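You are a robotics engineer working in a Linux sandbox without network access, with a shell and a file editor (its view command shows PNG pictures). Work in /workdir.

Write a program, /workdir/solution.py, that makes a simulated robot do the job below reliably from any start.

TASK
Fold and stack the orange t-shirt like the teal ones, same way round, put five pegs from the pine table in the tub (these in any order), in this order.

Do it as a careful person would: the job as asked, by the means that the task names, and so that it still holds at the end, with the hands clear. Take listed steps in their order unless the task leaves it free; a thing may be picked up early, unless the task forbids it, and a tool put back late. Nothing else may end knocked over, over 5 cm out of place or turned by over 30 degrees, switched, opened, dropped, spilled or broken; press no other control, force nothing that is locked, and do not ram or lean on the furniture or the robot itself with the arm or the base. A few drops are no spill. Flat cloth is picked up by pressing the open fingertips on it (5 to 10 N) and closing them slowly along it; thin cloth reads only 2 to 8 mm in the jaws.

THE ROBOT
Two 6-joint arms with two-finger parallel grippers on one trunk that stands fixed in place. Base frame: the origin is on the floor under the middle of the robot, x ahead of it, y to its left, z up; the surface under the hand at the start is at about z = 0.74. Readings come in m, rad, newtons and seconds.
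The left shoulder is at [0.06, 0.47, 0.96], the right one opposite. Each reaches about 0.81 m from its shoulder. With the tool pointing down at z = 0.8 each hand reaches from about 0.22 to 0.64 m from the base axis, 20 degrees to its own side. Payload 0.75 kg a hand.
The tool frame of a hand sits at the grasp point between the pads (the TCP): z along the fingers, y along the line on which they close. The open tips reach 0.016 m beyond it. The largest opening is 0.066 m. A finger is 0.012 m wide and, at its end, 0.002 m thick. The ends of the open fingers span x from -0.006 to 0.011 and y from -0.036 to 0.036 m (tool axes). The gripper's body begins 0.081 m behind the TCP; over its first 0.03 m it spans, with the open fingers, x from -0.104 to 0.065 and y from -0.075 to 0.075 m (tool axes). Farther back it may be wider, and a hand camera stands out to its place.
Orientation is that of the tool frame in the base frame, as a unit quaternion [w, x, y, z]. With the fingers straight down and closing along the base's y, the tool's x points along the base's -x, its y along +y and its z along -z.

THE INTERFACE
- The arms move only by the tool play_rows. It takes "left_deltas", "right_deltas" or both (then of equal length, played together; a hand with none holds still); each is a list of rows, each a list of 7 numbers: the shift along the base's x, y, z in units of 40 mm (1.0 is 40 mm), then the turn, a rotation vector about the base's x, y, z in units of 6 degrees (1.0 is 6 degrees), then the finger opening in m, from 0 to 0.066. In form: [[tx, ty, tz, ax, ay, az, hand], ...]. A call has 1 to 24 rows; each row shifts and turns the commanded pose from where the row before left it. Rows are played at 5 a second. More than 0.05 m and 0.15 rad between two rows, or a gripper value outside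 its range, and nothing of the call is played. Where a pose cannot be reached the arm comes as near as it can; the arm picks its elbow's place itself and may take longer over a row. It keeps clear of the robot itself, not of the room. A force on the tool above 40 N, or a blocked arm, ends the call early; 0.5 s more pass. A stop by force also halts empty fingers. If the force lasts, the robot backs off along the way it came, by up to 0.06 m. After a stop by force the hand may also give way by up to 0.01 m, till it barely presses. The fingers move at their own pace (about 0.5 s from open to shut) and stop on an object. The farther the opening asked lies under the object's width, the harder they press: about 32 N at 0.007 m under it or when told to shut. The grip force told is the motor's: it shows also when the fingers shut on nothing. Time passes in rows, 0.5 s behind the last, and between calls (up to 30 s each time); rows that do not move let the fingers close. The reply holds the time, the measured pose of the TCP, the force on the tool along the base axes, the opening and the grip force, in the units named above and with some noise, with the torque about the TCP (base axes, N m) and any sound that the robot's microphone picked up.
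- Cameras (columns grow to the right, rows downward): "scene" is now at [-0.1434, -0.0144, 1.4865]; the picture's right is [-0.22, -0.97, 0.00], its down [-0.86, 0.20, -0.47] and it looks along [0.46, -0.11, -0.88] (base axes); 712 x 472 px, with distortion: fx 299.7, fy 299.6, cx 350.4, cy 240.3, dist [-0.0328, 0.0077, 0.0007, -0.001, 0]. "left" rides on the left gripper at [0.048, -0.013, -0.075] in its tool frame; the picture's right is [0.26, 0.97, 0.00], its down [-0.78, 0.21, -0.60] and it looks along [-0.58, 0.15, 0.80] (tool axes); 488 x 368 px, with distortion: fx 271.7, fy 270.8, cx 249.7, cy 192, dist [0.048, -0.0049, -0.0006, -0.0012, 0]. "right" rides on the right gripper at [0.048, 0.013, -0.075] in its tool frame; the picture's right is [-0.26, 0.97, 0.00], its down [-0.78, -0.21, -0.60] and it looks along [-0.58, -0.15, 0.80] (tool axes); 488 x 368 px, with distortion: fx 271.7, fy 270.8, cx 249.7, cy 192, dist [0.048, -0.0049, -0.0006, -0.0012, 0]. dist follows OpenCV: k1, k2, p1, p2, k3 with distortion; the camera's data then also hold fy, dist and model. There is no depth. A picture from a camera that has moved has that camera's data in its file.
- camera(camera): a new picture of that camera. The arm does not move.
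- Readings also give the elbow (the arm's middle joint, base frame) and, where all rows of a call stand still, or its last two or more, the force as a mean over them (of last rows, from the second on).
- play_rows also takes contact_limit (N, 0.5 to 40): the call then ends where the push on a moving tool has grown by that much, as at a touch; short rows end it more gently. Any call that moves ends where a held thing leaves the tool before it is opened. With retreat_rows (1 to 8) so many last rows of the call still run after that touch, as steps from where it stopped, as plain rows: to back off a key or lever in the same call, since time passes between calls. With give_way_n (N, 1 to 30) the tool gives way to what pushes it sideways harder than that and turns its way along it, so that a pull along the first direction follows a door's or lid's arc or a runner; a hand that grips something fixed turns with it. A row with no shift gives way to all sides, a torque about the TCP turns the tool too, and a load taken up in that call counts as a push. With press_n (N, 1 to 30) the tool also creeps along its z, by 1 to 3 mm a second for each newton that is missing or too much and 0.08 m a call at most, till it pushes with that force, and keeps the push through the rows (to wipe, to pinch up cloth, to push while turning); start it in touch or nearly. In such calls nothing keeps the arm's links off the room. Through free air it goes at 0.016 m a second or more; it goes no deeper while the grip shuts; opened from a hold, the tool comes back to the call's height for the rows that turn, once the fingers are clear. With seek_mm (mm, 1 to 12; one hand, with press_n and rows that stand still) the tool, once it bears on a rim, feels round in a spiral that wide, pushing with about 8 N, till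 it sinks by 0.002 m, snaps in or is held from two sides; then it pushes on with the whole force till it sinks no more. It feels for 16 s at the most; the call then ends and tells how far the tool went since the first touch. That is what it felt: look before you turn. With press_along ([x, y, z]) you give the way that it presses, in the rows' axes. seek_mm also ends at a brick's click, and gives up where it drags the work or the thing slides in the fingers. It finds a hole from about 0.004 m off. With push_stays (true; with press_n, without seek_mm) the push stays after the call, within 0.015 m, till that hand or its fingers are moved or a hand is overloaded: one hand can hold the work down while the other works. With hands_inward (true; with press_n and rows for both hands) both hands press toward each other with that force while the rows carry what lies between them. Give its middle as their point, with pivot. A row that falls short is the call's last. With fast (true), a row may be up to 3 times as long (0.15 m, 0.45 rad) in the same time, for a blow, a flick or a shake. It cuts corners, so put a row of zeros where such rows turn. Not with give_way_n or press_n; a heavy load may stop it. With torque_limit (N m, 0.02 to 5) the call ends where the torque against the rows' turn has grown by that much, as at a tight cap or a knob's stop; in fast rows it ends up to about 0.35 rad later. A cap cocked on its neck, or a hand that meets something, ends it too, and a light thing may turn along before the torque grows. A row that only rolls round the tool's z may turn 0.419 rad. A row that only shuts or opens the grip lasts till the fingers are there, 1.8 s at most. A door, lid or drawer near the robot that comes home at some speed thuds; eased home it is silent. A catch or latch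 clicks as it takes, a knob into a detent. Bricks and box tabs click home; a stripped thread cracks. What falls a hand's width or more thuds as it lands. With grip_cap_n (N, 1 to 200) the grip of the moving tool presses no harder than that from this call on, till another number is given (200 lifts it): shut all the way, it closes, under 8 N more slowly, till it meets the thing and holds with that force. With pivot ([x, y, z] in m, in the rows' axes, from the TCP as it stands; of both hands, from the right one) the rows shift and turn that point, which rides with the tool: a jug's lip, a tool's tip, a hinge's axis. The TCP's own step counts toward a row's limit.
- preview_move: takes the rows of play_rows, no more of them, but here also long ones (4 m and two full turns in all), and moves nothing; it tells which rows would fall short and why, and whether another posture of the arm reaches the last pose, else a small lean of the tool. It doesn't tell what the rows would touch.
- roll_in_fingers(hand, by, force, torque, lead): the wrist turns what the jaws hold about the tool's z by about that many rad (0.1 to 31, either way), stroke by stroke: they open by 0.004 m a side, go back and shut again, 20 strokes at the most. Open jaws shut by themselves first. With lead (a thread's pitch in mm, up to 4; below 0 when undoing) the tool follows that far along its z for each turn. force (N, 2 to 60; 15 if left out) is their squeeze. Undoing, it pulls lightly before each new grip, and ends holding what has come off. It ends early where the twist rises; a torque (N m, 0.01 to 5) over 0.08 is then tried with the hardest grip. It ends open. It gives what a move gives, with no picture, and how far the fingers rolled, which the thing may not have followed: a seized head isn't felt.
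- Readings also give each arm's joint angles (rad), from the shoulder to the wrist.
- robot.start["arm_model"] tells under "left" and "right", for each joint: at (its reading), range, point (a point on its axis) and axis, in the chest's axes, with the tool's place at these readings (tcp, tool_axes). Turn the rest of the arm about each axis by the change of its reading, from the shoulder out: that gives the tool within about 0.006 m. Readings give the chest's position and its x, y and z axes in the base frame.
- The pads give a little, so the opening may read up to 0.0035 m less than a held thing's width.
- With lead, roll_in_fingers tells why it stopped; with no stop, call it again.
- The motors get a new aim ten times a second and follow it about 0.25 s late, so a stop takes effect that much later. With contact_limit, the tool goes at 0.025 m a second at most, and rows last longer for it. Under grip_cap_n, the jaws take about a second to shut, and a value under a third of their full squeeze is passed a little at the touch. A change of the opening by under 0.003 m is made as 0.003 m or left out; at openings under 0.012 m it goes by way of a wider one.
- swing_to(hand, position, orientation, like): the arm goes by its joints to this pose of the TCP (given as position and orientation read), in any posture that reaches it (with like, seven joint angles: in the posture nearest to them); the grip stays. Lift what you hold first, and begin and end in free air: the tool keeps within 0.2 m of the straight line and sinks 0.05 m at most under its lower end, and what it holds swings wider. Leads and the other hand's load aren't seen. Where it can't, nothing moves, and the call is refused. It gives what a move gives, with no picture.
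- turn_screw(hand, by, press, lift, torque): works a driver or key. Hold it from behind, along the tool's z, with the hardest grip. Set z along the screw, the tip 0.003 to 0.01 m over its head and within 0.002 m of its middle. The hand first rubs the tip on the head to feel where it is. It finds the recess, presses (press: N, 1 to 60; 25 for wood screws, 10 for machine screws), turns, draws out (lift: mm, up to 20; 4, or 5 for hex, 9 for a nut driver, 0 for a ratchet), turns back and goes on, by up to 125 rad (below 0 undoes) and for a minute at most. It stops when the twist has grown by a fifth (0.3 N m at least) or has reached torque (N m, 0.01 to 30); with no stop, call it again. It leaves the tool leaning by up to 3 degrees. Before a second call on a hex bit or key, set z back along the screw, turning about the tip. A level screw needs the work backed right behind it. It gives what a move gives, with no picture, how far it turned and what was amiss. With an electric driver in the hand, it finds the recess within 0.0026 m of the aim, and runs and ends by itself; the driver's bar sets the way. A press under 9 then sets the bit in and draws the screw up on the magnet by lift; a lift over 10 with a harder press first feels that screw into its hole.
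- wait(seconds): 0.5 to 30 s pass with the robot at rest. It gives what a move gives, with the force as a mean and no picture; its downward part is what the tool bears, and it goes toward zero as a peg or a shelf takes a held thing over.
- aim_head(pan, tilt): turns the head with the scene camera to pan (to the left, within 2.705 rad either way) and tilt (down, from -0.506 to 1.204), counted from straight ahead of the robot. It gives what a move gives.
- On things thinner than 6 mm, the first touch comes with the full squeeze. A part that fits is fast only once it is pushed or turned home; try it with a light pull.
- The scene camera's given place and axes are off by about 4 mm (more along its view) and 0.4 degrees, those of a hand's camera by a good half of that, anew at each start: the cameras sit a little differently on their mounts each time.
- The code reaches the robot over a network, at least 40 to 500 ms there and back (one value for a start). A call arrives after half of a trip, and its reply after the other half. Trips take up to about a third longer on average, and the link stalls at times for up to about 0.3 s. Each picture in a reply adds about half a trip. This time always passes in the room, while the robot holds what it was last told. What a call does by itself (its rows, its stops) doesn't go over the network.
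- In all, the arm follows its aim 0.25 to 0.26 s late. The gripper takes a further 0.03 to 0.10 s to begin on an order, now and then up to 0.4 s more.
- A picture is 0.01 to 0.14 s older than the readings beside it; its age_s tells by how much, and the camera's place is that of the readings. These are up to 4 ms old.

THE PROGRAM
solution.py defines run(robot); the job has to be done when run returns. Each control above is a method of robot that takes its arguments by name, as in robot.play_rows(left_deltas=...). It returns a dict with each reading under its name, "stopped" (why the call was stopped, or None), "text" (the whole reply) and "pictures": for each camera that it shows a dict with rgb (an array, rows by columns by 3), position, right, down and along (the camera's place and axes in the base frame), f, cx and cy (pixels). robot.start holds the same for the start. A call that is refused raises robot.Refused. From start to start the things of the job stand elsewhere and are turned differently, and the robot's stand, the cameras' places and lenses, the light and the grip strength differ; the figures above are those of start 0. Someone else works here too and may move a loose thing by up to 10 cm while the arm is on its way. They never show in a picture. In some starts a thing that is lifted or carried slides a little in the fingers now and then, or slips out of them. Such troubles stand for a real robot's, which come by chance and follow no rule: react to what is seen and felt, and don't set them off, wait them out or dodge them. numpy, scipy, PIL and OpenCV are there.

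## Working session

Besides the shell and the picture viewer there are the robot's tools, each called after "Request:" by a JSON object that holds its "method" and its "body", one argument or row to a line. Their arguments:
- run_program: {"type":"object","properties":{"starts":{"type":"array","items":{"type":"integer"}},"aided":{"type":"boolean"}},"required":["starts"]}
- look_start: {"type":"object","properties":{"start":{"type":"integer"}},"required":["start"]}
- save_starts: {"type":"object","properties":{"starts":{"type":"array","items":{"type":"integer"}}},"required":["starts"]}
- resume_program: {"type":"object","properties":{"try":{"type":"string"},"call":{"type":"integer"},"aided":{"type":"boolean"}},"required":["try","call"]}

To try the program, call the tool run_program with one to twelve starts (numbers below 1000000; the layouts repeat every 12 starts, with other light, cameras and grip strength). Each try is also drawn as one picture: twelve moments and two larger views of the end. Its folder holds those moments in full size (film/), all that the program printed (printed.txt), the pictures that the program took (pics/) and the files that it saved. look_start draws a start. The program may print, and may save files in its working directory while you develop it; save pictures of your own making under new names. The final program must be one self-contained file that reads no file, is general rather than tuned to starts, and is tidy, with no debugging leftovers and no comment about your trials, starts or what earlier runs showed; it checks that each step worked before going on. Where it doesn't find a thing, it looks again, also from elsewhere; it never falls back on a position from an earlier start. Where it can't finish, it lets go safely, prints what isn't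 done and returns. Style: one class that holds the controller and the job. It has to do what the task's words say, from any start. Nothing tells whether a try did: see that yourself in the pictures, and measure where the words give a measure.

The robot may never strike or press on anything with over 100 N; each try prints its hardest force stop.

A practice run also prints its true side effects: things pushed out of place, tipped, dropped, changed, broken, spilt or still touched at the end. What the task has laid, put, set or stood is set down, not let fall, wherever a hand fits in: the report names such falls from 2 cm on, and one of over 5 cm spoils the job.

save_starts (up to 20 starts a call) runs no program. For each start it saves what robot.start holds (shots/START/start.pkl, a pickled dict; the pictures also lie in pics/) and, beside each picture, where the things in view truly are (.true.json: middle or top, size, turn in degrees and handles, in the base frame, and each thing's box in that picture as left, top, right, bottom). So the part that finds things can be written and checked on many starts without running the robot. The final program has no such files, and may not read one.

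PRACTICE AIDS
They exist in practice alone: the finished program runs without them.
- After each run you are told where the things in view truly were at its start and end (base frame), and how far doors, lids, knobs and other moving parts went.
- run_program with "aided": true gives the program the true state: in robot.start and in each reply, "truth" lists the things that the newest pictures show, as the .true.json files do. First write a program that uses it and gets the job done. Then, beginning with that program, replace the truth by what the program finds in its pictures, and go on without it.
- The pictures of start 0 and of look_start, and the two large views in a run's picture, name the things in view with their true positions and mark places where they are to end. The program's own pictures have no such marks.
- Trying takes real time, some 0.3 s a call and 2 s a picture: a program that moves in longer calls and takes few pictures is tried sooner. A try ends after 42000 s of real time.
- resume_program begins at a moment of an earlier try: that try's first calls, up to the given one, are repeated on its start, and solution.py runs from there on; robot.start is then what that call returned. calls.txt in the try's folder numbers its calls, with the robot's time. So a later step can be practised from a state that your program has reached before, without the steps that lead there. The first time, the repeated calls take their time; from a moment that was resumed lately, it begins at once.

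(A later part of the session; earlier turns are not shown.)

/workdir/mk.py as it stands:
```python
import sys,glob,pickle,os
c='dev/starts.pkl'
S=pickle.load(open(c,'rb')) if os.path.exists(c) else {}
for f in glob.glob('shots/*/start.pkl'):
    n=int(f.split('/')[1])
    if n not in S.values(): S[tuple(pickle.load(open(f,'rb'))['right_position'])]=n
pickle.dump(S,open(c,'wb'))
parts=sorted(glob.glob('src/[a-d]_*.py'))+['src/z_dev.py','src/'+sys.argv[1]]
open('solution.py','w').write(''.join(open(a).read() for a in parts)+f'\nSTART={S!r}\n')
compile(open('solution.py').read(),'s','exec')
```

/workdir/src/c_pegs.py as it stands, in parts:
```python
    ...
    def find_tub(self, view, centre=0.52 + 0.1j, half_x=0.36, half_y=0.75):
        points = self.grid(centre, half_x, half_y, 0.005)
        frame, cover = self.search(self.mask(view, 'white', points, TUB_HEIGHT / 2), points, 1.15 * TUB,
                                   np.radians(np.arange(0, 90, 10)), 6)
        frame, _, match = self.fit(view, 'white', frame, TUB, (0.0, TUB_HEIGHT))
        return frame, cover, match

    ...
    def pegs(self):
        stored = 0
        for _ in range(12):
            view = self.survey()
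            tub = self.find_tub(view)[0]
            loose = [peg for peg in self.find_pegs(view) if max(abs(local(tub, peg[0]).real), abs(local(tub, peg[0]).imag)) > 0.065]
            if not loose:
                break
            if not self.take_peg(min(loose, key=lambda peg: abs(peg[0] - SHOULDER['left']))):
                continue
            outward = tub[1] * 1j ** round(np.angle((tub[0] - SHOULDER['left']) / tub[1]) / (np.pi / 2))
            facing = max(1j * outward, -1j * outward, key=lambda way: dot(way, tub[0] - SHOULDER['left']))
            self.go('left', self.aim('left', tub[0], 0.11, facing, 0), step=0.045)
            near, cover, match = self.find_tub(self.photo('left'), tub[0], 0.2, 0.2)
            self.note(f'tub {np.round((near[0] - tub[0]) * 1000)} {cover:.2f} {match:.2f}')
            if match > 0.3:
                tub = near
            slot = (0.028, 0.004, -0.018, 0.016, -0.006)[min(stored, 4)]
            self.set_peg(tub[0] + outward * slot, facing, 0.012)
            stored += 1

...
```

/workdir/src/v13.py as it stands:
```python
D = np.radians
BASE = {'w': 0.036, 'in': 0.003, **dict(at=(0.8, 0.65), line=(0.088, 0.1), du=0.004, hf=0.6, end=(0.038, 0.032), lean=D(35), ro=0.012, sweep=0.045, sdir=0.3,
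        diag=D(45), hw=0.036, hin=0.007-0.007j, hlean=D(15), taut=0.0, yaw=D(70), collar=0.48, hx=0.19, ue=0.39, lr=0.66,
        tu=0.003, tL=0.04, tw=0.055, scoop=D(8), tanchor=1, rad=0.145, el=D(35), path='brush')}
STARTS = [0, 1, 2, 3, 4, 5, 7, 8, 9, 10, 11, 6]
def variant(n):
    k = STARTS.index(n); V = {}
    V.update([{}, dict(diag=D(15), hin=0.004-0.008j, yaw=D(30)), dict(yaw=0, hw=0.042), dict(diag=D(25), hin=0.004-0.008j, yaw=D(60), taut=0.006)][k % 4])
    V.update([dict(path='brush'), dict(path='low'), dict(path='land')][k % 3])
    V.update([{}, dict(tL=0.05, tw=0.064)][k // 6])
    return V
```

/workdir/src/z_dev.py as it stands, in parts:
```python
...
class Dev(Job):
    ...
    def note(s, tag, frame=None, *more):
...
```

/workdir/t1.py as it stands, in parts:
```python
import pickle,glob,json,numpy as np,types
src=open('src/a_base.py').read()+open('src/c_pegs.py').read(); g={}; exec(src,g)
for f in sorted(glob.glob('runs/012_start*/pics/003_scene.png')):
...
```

```bash
cd /workdir && python3 - <<'E'
s=open('src/c_pegs.py').read()
s=s.replace("""            tub = self.find_tub(view)[0]
            loose""","""            tub, cover, match = self.find_tub(view)
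            self.note(f'scene tub {tub[0]:.3f} {cover:.2f} {match:.2f}')
            if cover < 0.25 or tub[0].imag < -0.1:
                break
            loose""")
open('src/c_pegs.py','w').write(s)
E
python3 mk.py v13.py && python3 dry.py 0,3 2>&1 | grep -v Warn | tail -5
```

```text
   reach right [0.567 0.041 0.743] 0.578 pinch fold_side
   reach right [0.567 0.041 0.743] 0.578 pinch fold_side
   reach right [0.567 0.041 0.743] 0.578 pinch fold_side
   reach right [0.567 0.041 0.743] 0.578 pinch fold_side
3 rows 1481
```

Request:
{"method": "run_program", "body": {
  "starts": [0,1,2,3,4,5,7,8,9,10,11,6],
  "aided": true
}}

```text
start 0: the program ran to its end; ended at 210 s after 159 calls; force stops 1, the hardest at 40 N; side effects: none; picture: runs/013_start0/film.png
truly, at the start (base frame, m): orange t-shirt middle [0.441, -0.265, 0.742], its own corners (two of the hem, then the upper outer ends) [[0.228, -0.454, 0.742], [0.193, -0.123, 0.742], [0.529, -0.001, 0.743], [0.582, -0.504, 0.743]], the middle of its top edge [0.643, -0.243, 0.742], 100% lying open; peg middle [0.304, 0.161, 0.748], turned 112.0 degrees; peg tub top [0.739, 0.26, 0.744], turned 75.0 degrees; peg middle [0.327, -0.06, 0.748], turned -169.0 degrees; peg middle [0.59, 0.117, 0.748], turned -60.0 degrees; peg middle [0.236, 0.002, 0.748], turned 89.0 degrees; peg middle [0.469, 0.12, 0.748], turned -23.0 degrees
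truly, at the end (base frame, m): orange t-shirt middle [0.343, -0.57, 0.78], its own corners (two of the hem, then the upper outer ends) [[0.443, -0.472, 0.743], [0.35, -0.671, 0.802], [0.358, -0.613, 0.782], [0.38, -0.353, 0.751]], the middle of its top edge [0.455, -0.578, 0.786], 43% lying open; peg middle [0.65, 0.307, 0.752], turned 84.0 degrees; peg tub top [0.658, 0.292, 0.744], turned 86.0 degrees; peg middle [0.698, 0.302, 0.752], turned 89.0 degrees; peg middle [0.678, 0.303, 0.752], turned 86.0 degrees; peg middle [0.469, 0.12, 0.748], turned -23.0 degrees; peg middle [0.59, 0.117, 0.748], turned -60.0 degrees; folded teal t-shirt middle [0.356, -0.616, 0.771], turned -90.0 degrees; folded teal t-shirt middle [0.355, -0.613, 0.75], turned -93.0 degrees

start 1: the program ran to its end; ended at 274 s after 225 calls; force stops 0; side effects: none; picture: runs/013_start1/film.png
truly, at the start (base frame, m): orange t-shirt middle [0.441, -0.264, 0.742], its own corners (two of the hem, then the upper outer ends) [[0.228, -0.454, 0.742], [0.193, -0.123, 0.742], [0.529, -0.001, 0.743], [0.582, -0.503, 0.743]], the middle of its top edge [0.643, -0.243, 0.742], 100% lying open; peg middle [0.417, 0.182, 0.748], turned -141.0 degrees; peg tub top [0.699, 0.211, 0.744], turned -175.0 degrees; peg middle [0.51, 0.152, 0.748], turned 153.0 degrees; peg middle [0.346, -0.03, 0.748], turned -105.0 degrees; peg middle [0.472, 0.042, 0.748], turned -131.0 degrees; peg middle [0.368, 0.058, 0.748], turned -47.0 degrees
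truly, at the end (base frame, m): orange t-shirt middle [0.398, -0.609, 0.788], its own corners (two of the hem, then the upper outer ends) [[0.257, -0.527, 0.742], [0.297, -0.645, 0.794], [0.432, -0.535, 0.78], [0.403, -0.561, 0.811]], the middle of its top edge [0.385, -0.502, 0.742], 31% lying open; peg middle [0.705, 0.219, 0.752], turned -85.0 degrees; peg tub top [0.692, 0.213, 0.744], turned -175.0 degrees; peg middle [0.725, 0.215, 0.752], turned -90.0 degrees; peg middle [0.5, 0.282, 0.748], turned -25.0 degrees; peg middle [0.417, 0.182, 0.748], turned -141.0 degrees; peg middle [0.51, 0.152, 0.748], turned 153.0 degrees; folded teal t-shirt middle [0.359, -0.674, 0.771], turned -93.0 degrees; folded teal t-shirt middle [0.361, -0.648, 0.75], turned -85.0 degrees
truly, parts that move: top dark chest of drawers dark drawer slides from 0 (shut) to 313 (open) mm: 0 at the start, 0 to 0 on the way, 0 at the end

start 2: the program ran to its end; ended at 254 s after 183 calls; force stops 0; side effects: peg was let fall 3 cm into its place; picture: runs/013_start2/film.png
truly, at the start (base frame, m): orange t-shirt middle [0.473, -0.121, 0.742], its own corners (two of the hem, then the upper outer ends) [[0.259, -0.31, 0.742], [0.226, 0.021, 0.742], [0.562, 0.141, 0.743], [0.612, -0.361, 0.743]], the middle of its top edge [0.675, -0.101, 0.742], 100% lying open; peg middle [0.371, 0.347, 0.748], turned 4.0 degrees; peg tub top [0.597, 0.313, 0.744], turned -99.0 degrees; peg middle [0.732, 0.305, 0.748], turned -12.0 degrees; peg middle [0.358, 0.184, 0.748], turned -87.0 degrees; peg middle [0.265, 0.138, 0.748], turned -62.0 degrees; peg middle [0.496, 0.165, 0.748], turned -126.0 degrees; tub middle [0.597, 0.313, 0.762], turned -99.0 degrees
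truly, at the end (base frame, m): orange t-shirt middle [0.371, -0.497, 0.791], its own corners (two of the hem, then the upper outer ends) [[0.429, -0.401, 0.748], [0.415, -0.587, 0.792], [0.38, -0.568, 0.783], [0.341, -0.369, 0.741]], the middle of its top edge [0.462, -0.484, 0.792], 32% lying open; peg middle [0.445, 0.44, 0.748], turned -12.0 degrees; peg tub top [0.597, 0.313, 0.744], turned -99.0 degrees; peg middle [0.632, 0.31, 0.752], turned -99.0 degrees; peg middle [0.575, 0.31, 0.752], turned -97.0 degrees; peg middle [0.604, 0.308, 0.752], turned -96.0 degrees; peg middle [0.732, 0.305, 0.748], turned -12.0 degrees; folded teal t-shirt middle [0.374, -0.503, 0.771], turned -86.0 degrees; folded teal t-shirt middle [0.374, -0.497, 0.75], turned -89.0 degrees

start 3: the program ran to its end; ended at 217 s after 141 calls; force stops 0; side effects: none; picture: runs/013_start3/film.png
truly, at the start (base frame, m): orange t-shirt middle [0.506, -0.167, 0.742], its own corners (two of the hem, then the upper outer ends) [[0.296, -0.361, 0.742], [0.256, -0.03, 0.742], [0.59, 0.097, 0.743], [0.65, -0.404, 0.743]], the middle of its top edge [0.707, -0.143, 0.742], 100% lying open; peg middle [0.361, 0.118, 0.748], turned 0.0 degrees; peg tub top [0.693, 0.413, 0.744], turned 105.0 degrees; peg middle [0.285, 0.066, 0.748], turned -93.0 degrees; peg middle [0.308, 0.221, 0.748], turned 75.0 degrees; peg middle [0.645, 0.145, 0.748], turned -155.0 degrees; peg middle [0.531, 0.215, 0.748], turned -158.0 degrees; tub middle [0.693, 0.413, 0.762], turned 105.0 degrees
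truly, at the end (base frame, m): orange t-shirt middle [0.466, -0.506, 0.786], its own corners (two of the hem, then the upper outer ends) [[0.538, -0.44, 0.754], [0.498, -0.598, 0.785], [0.477, -0.56, 0.783], [0.426, -0.378, 0.742]], the middle of its top edge [0.571, -0.511, 0.783], 33% lying open; peg middle [0.521, 0.34, 0.748], turned 167.0 degrees; peg tub top [0.692, 0.414, 0.744], turned 106.0 degrees; peg middle [0.689, 0.422, 0.752], turned -68.0 degrees; peg middle [0.722, 0.427, 0.752], turned 104.0 degrees; peg middle [0.361, 0.118, 0.748], turned 0.0 degrees; peg middle [0.531, 0.215, 0.748], turned -158.0 degrees; folded teal t-shirt middle [0.492, -0.535, 0.771], turned -99.0 degrees; folded teal t-shirt middle [0.49, -0.536, 0.75], turned -102.0 degrees

start 4: the program did not end by itself; ended at 3975 s after 4386 calls; force stops 0; side effects: orange tee is still touched; picture: runs/013_start4/film.png
truly, at the start (base frame, m): orange t-shirt middle [0.441, -0.064, 0.742], its own corners (two of the hem, then the upper outer ends) [[0.228, -0.254, 0.742], [0.193, 0.077, 0.742], [0.529, 0.199, 0.743], [0.582, -0.303, 0.743]], the middle of its top edge [0.643, -0.043, 0.742], 100% lying open; peg middle [0.445, 0.352, 0.748], turned -130.0 degrees; peg tub top [0.696, 0.247, 0.744], turned -69.0 degrees; peg middle [0.225, 0.296, 0.748], turned -3.0 degrees; peg middle [0.305, 0.368, 0.748], turned 87.0 degrees; peg middle [0.444, 0.209, 0.748], turned 23.0 degrees; peg middle [0.63, 0.395, 0.748], turned 106.0 degrees; folded teal t-shirt middle [0.336, -0.394, 0.771], turned -93.0 degrees; folded teal t-shirt middle [0.334, -0.393, 0.75], turned -95.0 degrees
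truly, at the end (base frame, m): orange t-shirt middle [0.351, 0.029, 0.748], its own corners (two of the hem, then the upper outer ends) [[0.149, 0.002, 0.75], [0.362, 0.144, 0.774], [0.335, 0.243, 0.742], [0.451, -0.225, 0.743]], the middle of its top edge [0.497, 0.035, 0.742], 68% lying open; peg middle [0.527, 0.45, 0.748], turned -1.0 degrees; peg tub top [0.696, 0.247, 0.744], turned -69.0 degrees; peg middle [0.225, 0.296, 0.748], turned -3.0 degrees; peg middle [0.305, 0.368, 0.748], turned 87.0 degrees; peg middle [0.445, 0.352, 0.748], turned -130.0 degrees; peg middle [0.63, 0.395, 0.748], turned 106.0 degrees; tub middle [0.696, 0.247, 0.762], turned -69.0 degrees

start 5: the program did not end by itself; ended at 3465 s after 4521 calls; force stops 0; side effects: orange tee is still touched; picture: runs/013_start5/film.png
truly, at the start (base frame, m): orange t-shirt middle [0.43, -0.168, 0.742], its own corners (two of the hem, then the upper outer ends) [[0.209, -0.348, 0.742], [0.189, -0.016, 0.742], [0.529, 0.091, 0.743], [0.56, -0.412, 0.743]], the middle of its top edge [0.632, -0.155, 0.742], 100% lying open; peg middle [0.568, 0.142, 0.748], turned 24.0 degrees; peg tub top [0.572, 0.384, 0.744], turned 38.0 degrees; peg middle [0.341, 0.242, 0.748], turned -97.0 degrees; peg middle [0.289, 0.104, 0.748], turned -61.0 degrees; peg middle [0.696, 0.165, 0.748], turned 57.0 degrees; peg middle [0.255, 0.244, 0.748], turned 159.0 degrees; tub middle [0.572, 0.384, 0.762], turned 38.0 degrees
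truly, at the end (base frame, m): orange t-shirt middle [0.43, -0.168, 0.742], its own corners (two of the hem, then the upper outer ends) [[0.211, -0.348, 0.742], [0.19, -0.016, 0.743], [0.529, 0.091, 0.742], [0.56, -0.413, 0.742]], the middle of its top edge [0.632, -0.155, 0.742], 100% lying open; peg tub top [0.572, 0.384, 0.744], turned 38.0 degrees; peg middle [0.341, 0.242, 0.748], turned -97.0 degrees; peg middle [0.696, 0.165, 0.748], turned 57.0 degrees; peg middle [0.255, 0.244, 0.748], turned 159.0 degrees; peg middle [0.568, 0.142, 0.748], turned 24.0 degrees; folded teal t-shirt middle [0.367, -0.523, 0.75], turned -96.0 degrees; folded teal t-shirt middle [0.368, -0.522, 0.771], turned -94.0 degrees

start 7: the program ran to its end; ended at 306 s after 238 calls; force stops 1, the hardest at 40 N; side effects: peg was let fall 3 cm into its place; picture: runs/013_start7/film.png
truly, at the start (base frame, m): orange t-shirt middle [0.456, -0.265, 0.742], its own corners (two of the hem, then the upper outer ends) [[0.253, -0.466, 0.742], [0.201, -0.137, 0.742], [0.53, 0.002, 0.743], [0.609, -0.497, 0.743]], the middle of its top edge [0.656, -0.234, 0.742], 100% lying open; peg middle [0.279, -0.047, 0.748], turned 59.0 degrees; peg tub top [0.727, 0.302, 0.744], turned -100.0 degrees; peg middle [0.403, 0.048, 0.748], turned -93.0 degrees; peg middle [0.268, 0.188, 0.748], turned -10.0 degrees; peg middle [0.536, 0.031, 0.748], turned -4.0 degrees; peg middle [0.574, 0.121, 0.748], turned 94.0 degrees; tub middle [0.727, 0.302, 0.762], turned -100.0 degrees
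truly, at the end (base frame, m): orange t-shirt middle [0.349, -0.629, 0.786], its own corners (two of the hem, then the upper outer ends) [[0.401, -0.505, 0.742], [0.367, -0.739, 0.792], [0.37, -0.68, 0.783], [0.371, -0.478, 0.741]], the middle of its top edge [0.447, -0.634, 0.783], 34% lying open; peg middle [0.689, 0.3, 0.752], turned 81.0 degrees; peg tub top [0.686, 0.308, 0.744], turned -107.0 degrees; peg middle [0.655, 0.315, 0.752], turned -101.0 degrees; peg middle [0.718, 0.284, 0.752], turned 72.0 degrees; peg middle [0.706, 0.301, 0.752], turned -101.0 degrees; peg middle [0.67, 0.305, 0.752], turned -106.0 degrees; folded teal t-shirt middle [0.367, -0.649, 0.771], turned -97.0 degrees; folded teal t-shirt middle [0.365, -0.651, 0.75], turned -99.0 degrees

start 8: the program ran to its end; ended at 192 s after 146 calls; force stops 0; side effects: none; picture: runs/013_start8/film.png
truly, at the start (base frame, m): orange t-shirt middle [0.441, -0.265, 0.742], its own corners (two of the hem, then the upper outer ends) [[0.228, -0.454, 0.742], [0.193, -0.123, 0.742], [0.529, -0.001, 0.743], [0.582, -0.504, 0.743]], the middle of its top edge [0.643, -0.243, 0.742], 100% lying open; peg middle [0.479, 0.058, 0.748], turned 35.0 degrees; peg tub top [0.687, 0.298, 0.744], turned 105.0 degrees; peg middle [0.379, 0.184, 0.748], turned -112.0 degrees; peg middle [0.361, 0.087, 0.748], turned -169.0 degrees; peg middle [0.577, 0.062, 0.748], turned 154.0 degrees; peg middle [0.347, 0.01, 0.748], turned 170.0 degrees
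truly, at the end (base frame, m): orange t-shirt middle [0.36, -0.652, 0.782], its own corners (two of the hem, then the upper outer ends) [[0.408, -0.504, 0.784], [0.392, -0.737, 0.77], [0.388, -0.659, 0.783], [0.367, -0.492, 0.744]], the middle of its top edge [0.464, -0.635, 0.783], 35% lying open; peg middle [0.507, 0.182, 0.748], turned -35.0 degrees; peg tub top [0.681, 0.299, 0.744], turned 105.0 degrees; peg middle [0.707, 0.318, 0.752], turned 107.0 degrees; peg middle [0.68, 0.306, 0.752], turned -71.0 degrees; peg middle [0.577, 0.062, 0.748], turned 154.0 degrees; peg middle [0.361, 0.087, 0.748], turned -169.0 degrees; folded teal t-shirt middle [0.36, -0.629, 0.771], turned -72.0 degrees; folded teal t-shirt middle [0.358, -0.623, 0.75], turned -74.0 degrees

start 9: the program ran to its end; ended at 128 s after 123 calls; force stops 1, the hardest at 53 N; side effects: none; picture: runs/013_start9/film.png
truly, at the start (base frame, m): orange t-shirt middle [0.441, -0.065, 0.742], its own corners (two of the hem, then the upper outer ends) [[0.228, -0.254, 0.742], [0.193, 0.077, 0.742], [0.529, 0.199, 0.743], [0.582, -0.304, 0.743]], the middle of its top edge [0.643, -0.043, 0.742], 100% lying open; peg middle [0.477, 0.252, 0.748], turned -14.0 degrees; peg tub top [0.485, 0.381, 0.744], turned 180.0 degrees; peg middle [0.682, 0.378, 0.748], turned 17.0 degrees; peg middle [0.317, 0.33, 0.748], turned 176.0 degrees; peg middle [0.281, 0.264, 0.748], turned -143.0 degrees; peg middle [0.63, 0.251, 0.748], turned 26.0 degrees; tub middle [0.485, 0.381, 0.762], turned 180.0 degrees
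truly, at the end (base frame, m): orange t-shirt middle [0.428, -0.068, 0.742], its own corners (two of the hem, then the upper outer ends) [[0.225, -0.251, 0.742], [0.21, 0.075, 0.742], [0.518, 0.192, 0.742], [0.559, -0.308, 0.741]], the middle of its top edge [0.627, -0.05, 0.742], 100% lying open; peg middle [0.518, 0.393, 0.752], turned 97.0 degrees; peg tub top [0.499, 0.381, 0.744], turned -180.0 degrees; peg middle [0.499, 0.388, 0.752], turned 94.0 degrees; peg middle [0.481, 0.369, 0.752], turned -84.0 degrees; peg middle [0.682, 0.378, 0.748], turned 17.0 degrees; peg middle [0.63, 0.251, 0.748], turned 26.0 degrees; folded teal t-shirt middle [0.408, -0.443, 0.771], turned -78.0 degrees; folded teal t-shirt middle [0.408, -0.434, 0.75], turned -81.0 degrees; tub middle [0.499, 0.381, 0.762], turned -180.0 degrees

start 10: the program ran to its end; ended at 80 s after 69 calls; force stops 0; side effects: none; picture: runs/013_start10/film.png
truly, at the start (base frame, m): orange t-shirt middle [0.488, -0.175, 0.742], its own corners (two of the hem, then the upper outer ends) [[0.275, -0.364, 0.742], [0.24, -0.033, 0.742], [0.576, 0.088, 0.743], [0.628, -0.414, 0.743]], the middle of its top edge [0.69, -0.153, 0.742], 100% lying open; peg middle [0.234, 0.299, 0.748], turned -171.0 degrees; peg tub top [0.745, 0.326, 0.744], turned 103.0 degrees; peg middle [0.57, 0.427, 0.748], turned 174.0 degrees; peg middle [0.42, 0.201, 0.748], turned -153.0 degrees; peg middle [0.536, 0.246, 0.748], turned -16.0 degrees; peg middle [0.606, 0.146, 0.748], turned -41.0 degrees; tub middle [0.745, 0.326, 0.762], turned 103.0 degrees
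truly, at the end (base frame, m): orange t-shirt middle [0.455, -0.182, 0.742], its own corners (two of the hem, then the upper outer ends) [[0.244, -0.353, 0.744], [0.223, -0.026, 0.742], [0.554, 0.076, 0.742], [0.58, -0.428, 0.742]], the middle of its top edge [0.655, -0.171, 0.742], 100% lying open; peg middle [0.768, 0.352, 0.752], turned 94.0 degrees; peg tub top [0.733, 0.337, 0.744], turned 108.0 degrees; peg middle [0.57, 0.427, 0.748], turned 174.0 degrees; peg middle [0.42, 0.201, 0.748], turned -153.0 degrees; peg middle [0.536, 0.246, 0.748], turned -16.0 degrees; peg middle [0.606, 0.146, 0.748], turned -41.0 degrees; folded teal t-shirt middle [0.375, -0.564, 0.771], turned -87.0 degrees; folded teal t-shirt middle [0.375, -0.559, 0.75], turned -89.0 degrees

start 11: the program ran to its end; ended at 197 s after 142 calls; force stops 1, the hardest at 60 N; side effects: none; picture: runs/013_start11/film.png
truly, at the start (base frame, m): orange t-shirt middle [0.491, -0.215, 0.742], its own corners (two of the hem, then the upper outer ends) [[0.278, -0.404, 0.742], [0.243, -0.073, 0.742], [0.579, 0.048, 0.743], [0.632, -0.454, 0.743]], the middle of its top edge [0.693, -0.193, 0.742], 100% lying open; peg middle [0.353, 0.138, 0.748], turned 177.0 degrees; peg tub top [0.721, 0.288, 0.744], turned -30.0 degrees; peg middle [0.286, 0.235, 0.748], turned -139.0 degrees; peg middle [0.578, 0.211, 0.748], turned -39.0 degrees; peg middle [0.542, 0.136, 0.748], turned 166.0 degrees; peg middle [0.299, 0.037, 0.748], turned 115.0 degrees; tub middle [0.721, 0.288, 0.762], turned -30.0 degrees
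truly, at the end (base frame, m): orange t-shirt middle [0.394, -0.583, 0.788], its own corners (two of the hem, then the upper outer ends) [[0.449, -0.464, 0.748], [0.454, -0.633, 0.793], [0.413, -0.61, 0.782], [0.365, -0.419, 0.748]], the middle of its top edge [0.484, -0.562, 0.783], 35% lying open; peg middle [0.659, 0.315, 0.752], turned -119.0 degrees; peg tub top [0.667, 0.312, 0.744], turned -30.0 degrees; peg middle [0.711, 0.304, 0.752], turned -118.0 degrees; peg middle [0.683, 0.294, 0.752], turned -111.0 degrees; peg middle [0.542, 0.136, 0.748], turned 166.0 degrees; peg middle [0.578, 0.211, 0.748], turned -39.0 degrees; folded teal t-shirt middle [0.41, -0.588, 0.771], turned -76.0 degrees; folded teal t-shirt middle [0.408, -0.579, 0.75], turned -78.0 degrees

start 6: the program ran to its end; ended at 200 s after 159 calls; force stops 2, the hardest at 51 N; side effects: none; picture: runs/013_start6/film.png
truly, at the start (base frame, m): orange t-shirt middle [0.47, -0.166, 0.742], its own corners (two of the hem, then the upper outer ends) [[0.266, -0.365, 0.742], [0.216, -0.036, 0.742], [0.545, 0.1, 0.742], [0.621, -0.399, 0.743]], the middle of its top edge [0.67, -0.136, 0.742], 100% lying open; peg middle [0.349, 0.16, 0.748], turned 10.0 degrees; peg tub top [0.754, 0.379, 0.744], turned -99.0 degrees; peg middle [0.421, 0.223, 0.748], turned 171.0 degrees; peg middle [0.351, 0.246, 0.748], turned -96.0 degrees; peg middle [0.622, 0.283, 0.748], turned 161.0 degrees; peg middle [0.461, 0.147, 0.748], turned -156.0 degrees; tub middle [0.754, 0.379, 0.762], turned -99.0 degrees
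truly, at the end (base frame, m): orange t-shirt middle [0.339, -0.466, 0.785], its own corners (two of the hem, then the upper outer ends) [[0.435, -0.336, 0.742], [0.41, -0.556, 0.782], [0.338, -0.501, 0.783], [0.393, -0.353, 0.76]], the middle of its top edge [0.419, -0.458, 0.791], 31% lying open; peg middle [0.737, 0.381, 0.752], turned 78.0 degrees; peg tub top [0.697, 0.384, 0.744], turned -105.0 degrees; peg middle [0.718, 0.376, 0.752], turned 68.0 degrees; peg middle [0.684, 0.394, 0.752], turned -109.0 degrees; peg middle [0.706, 0.388, 0.752], turned -117.0 degrees; peg middle [0.622, 0.283, 0.748], turned 161.0 degrees; folded teal t-shirt middle [0.339, -0.477, 0.771], turned -78.0 degrees; folded teal t-shirt middle [0.317, -0.508, 0.75], turned -87.0 degrees
```

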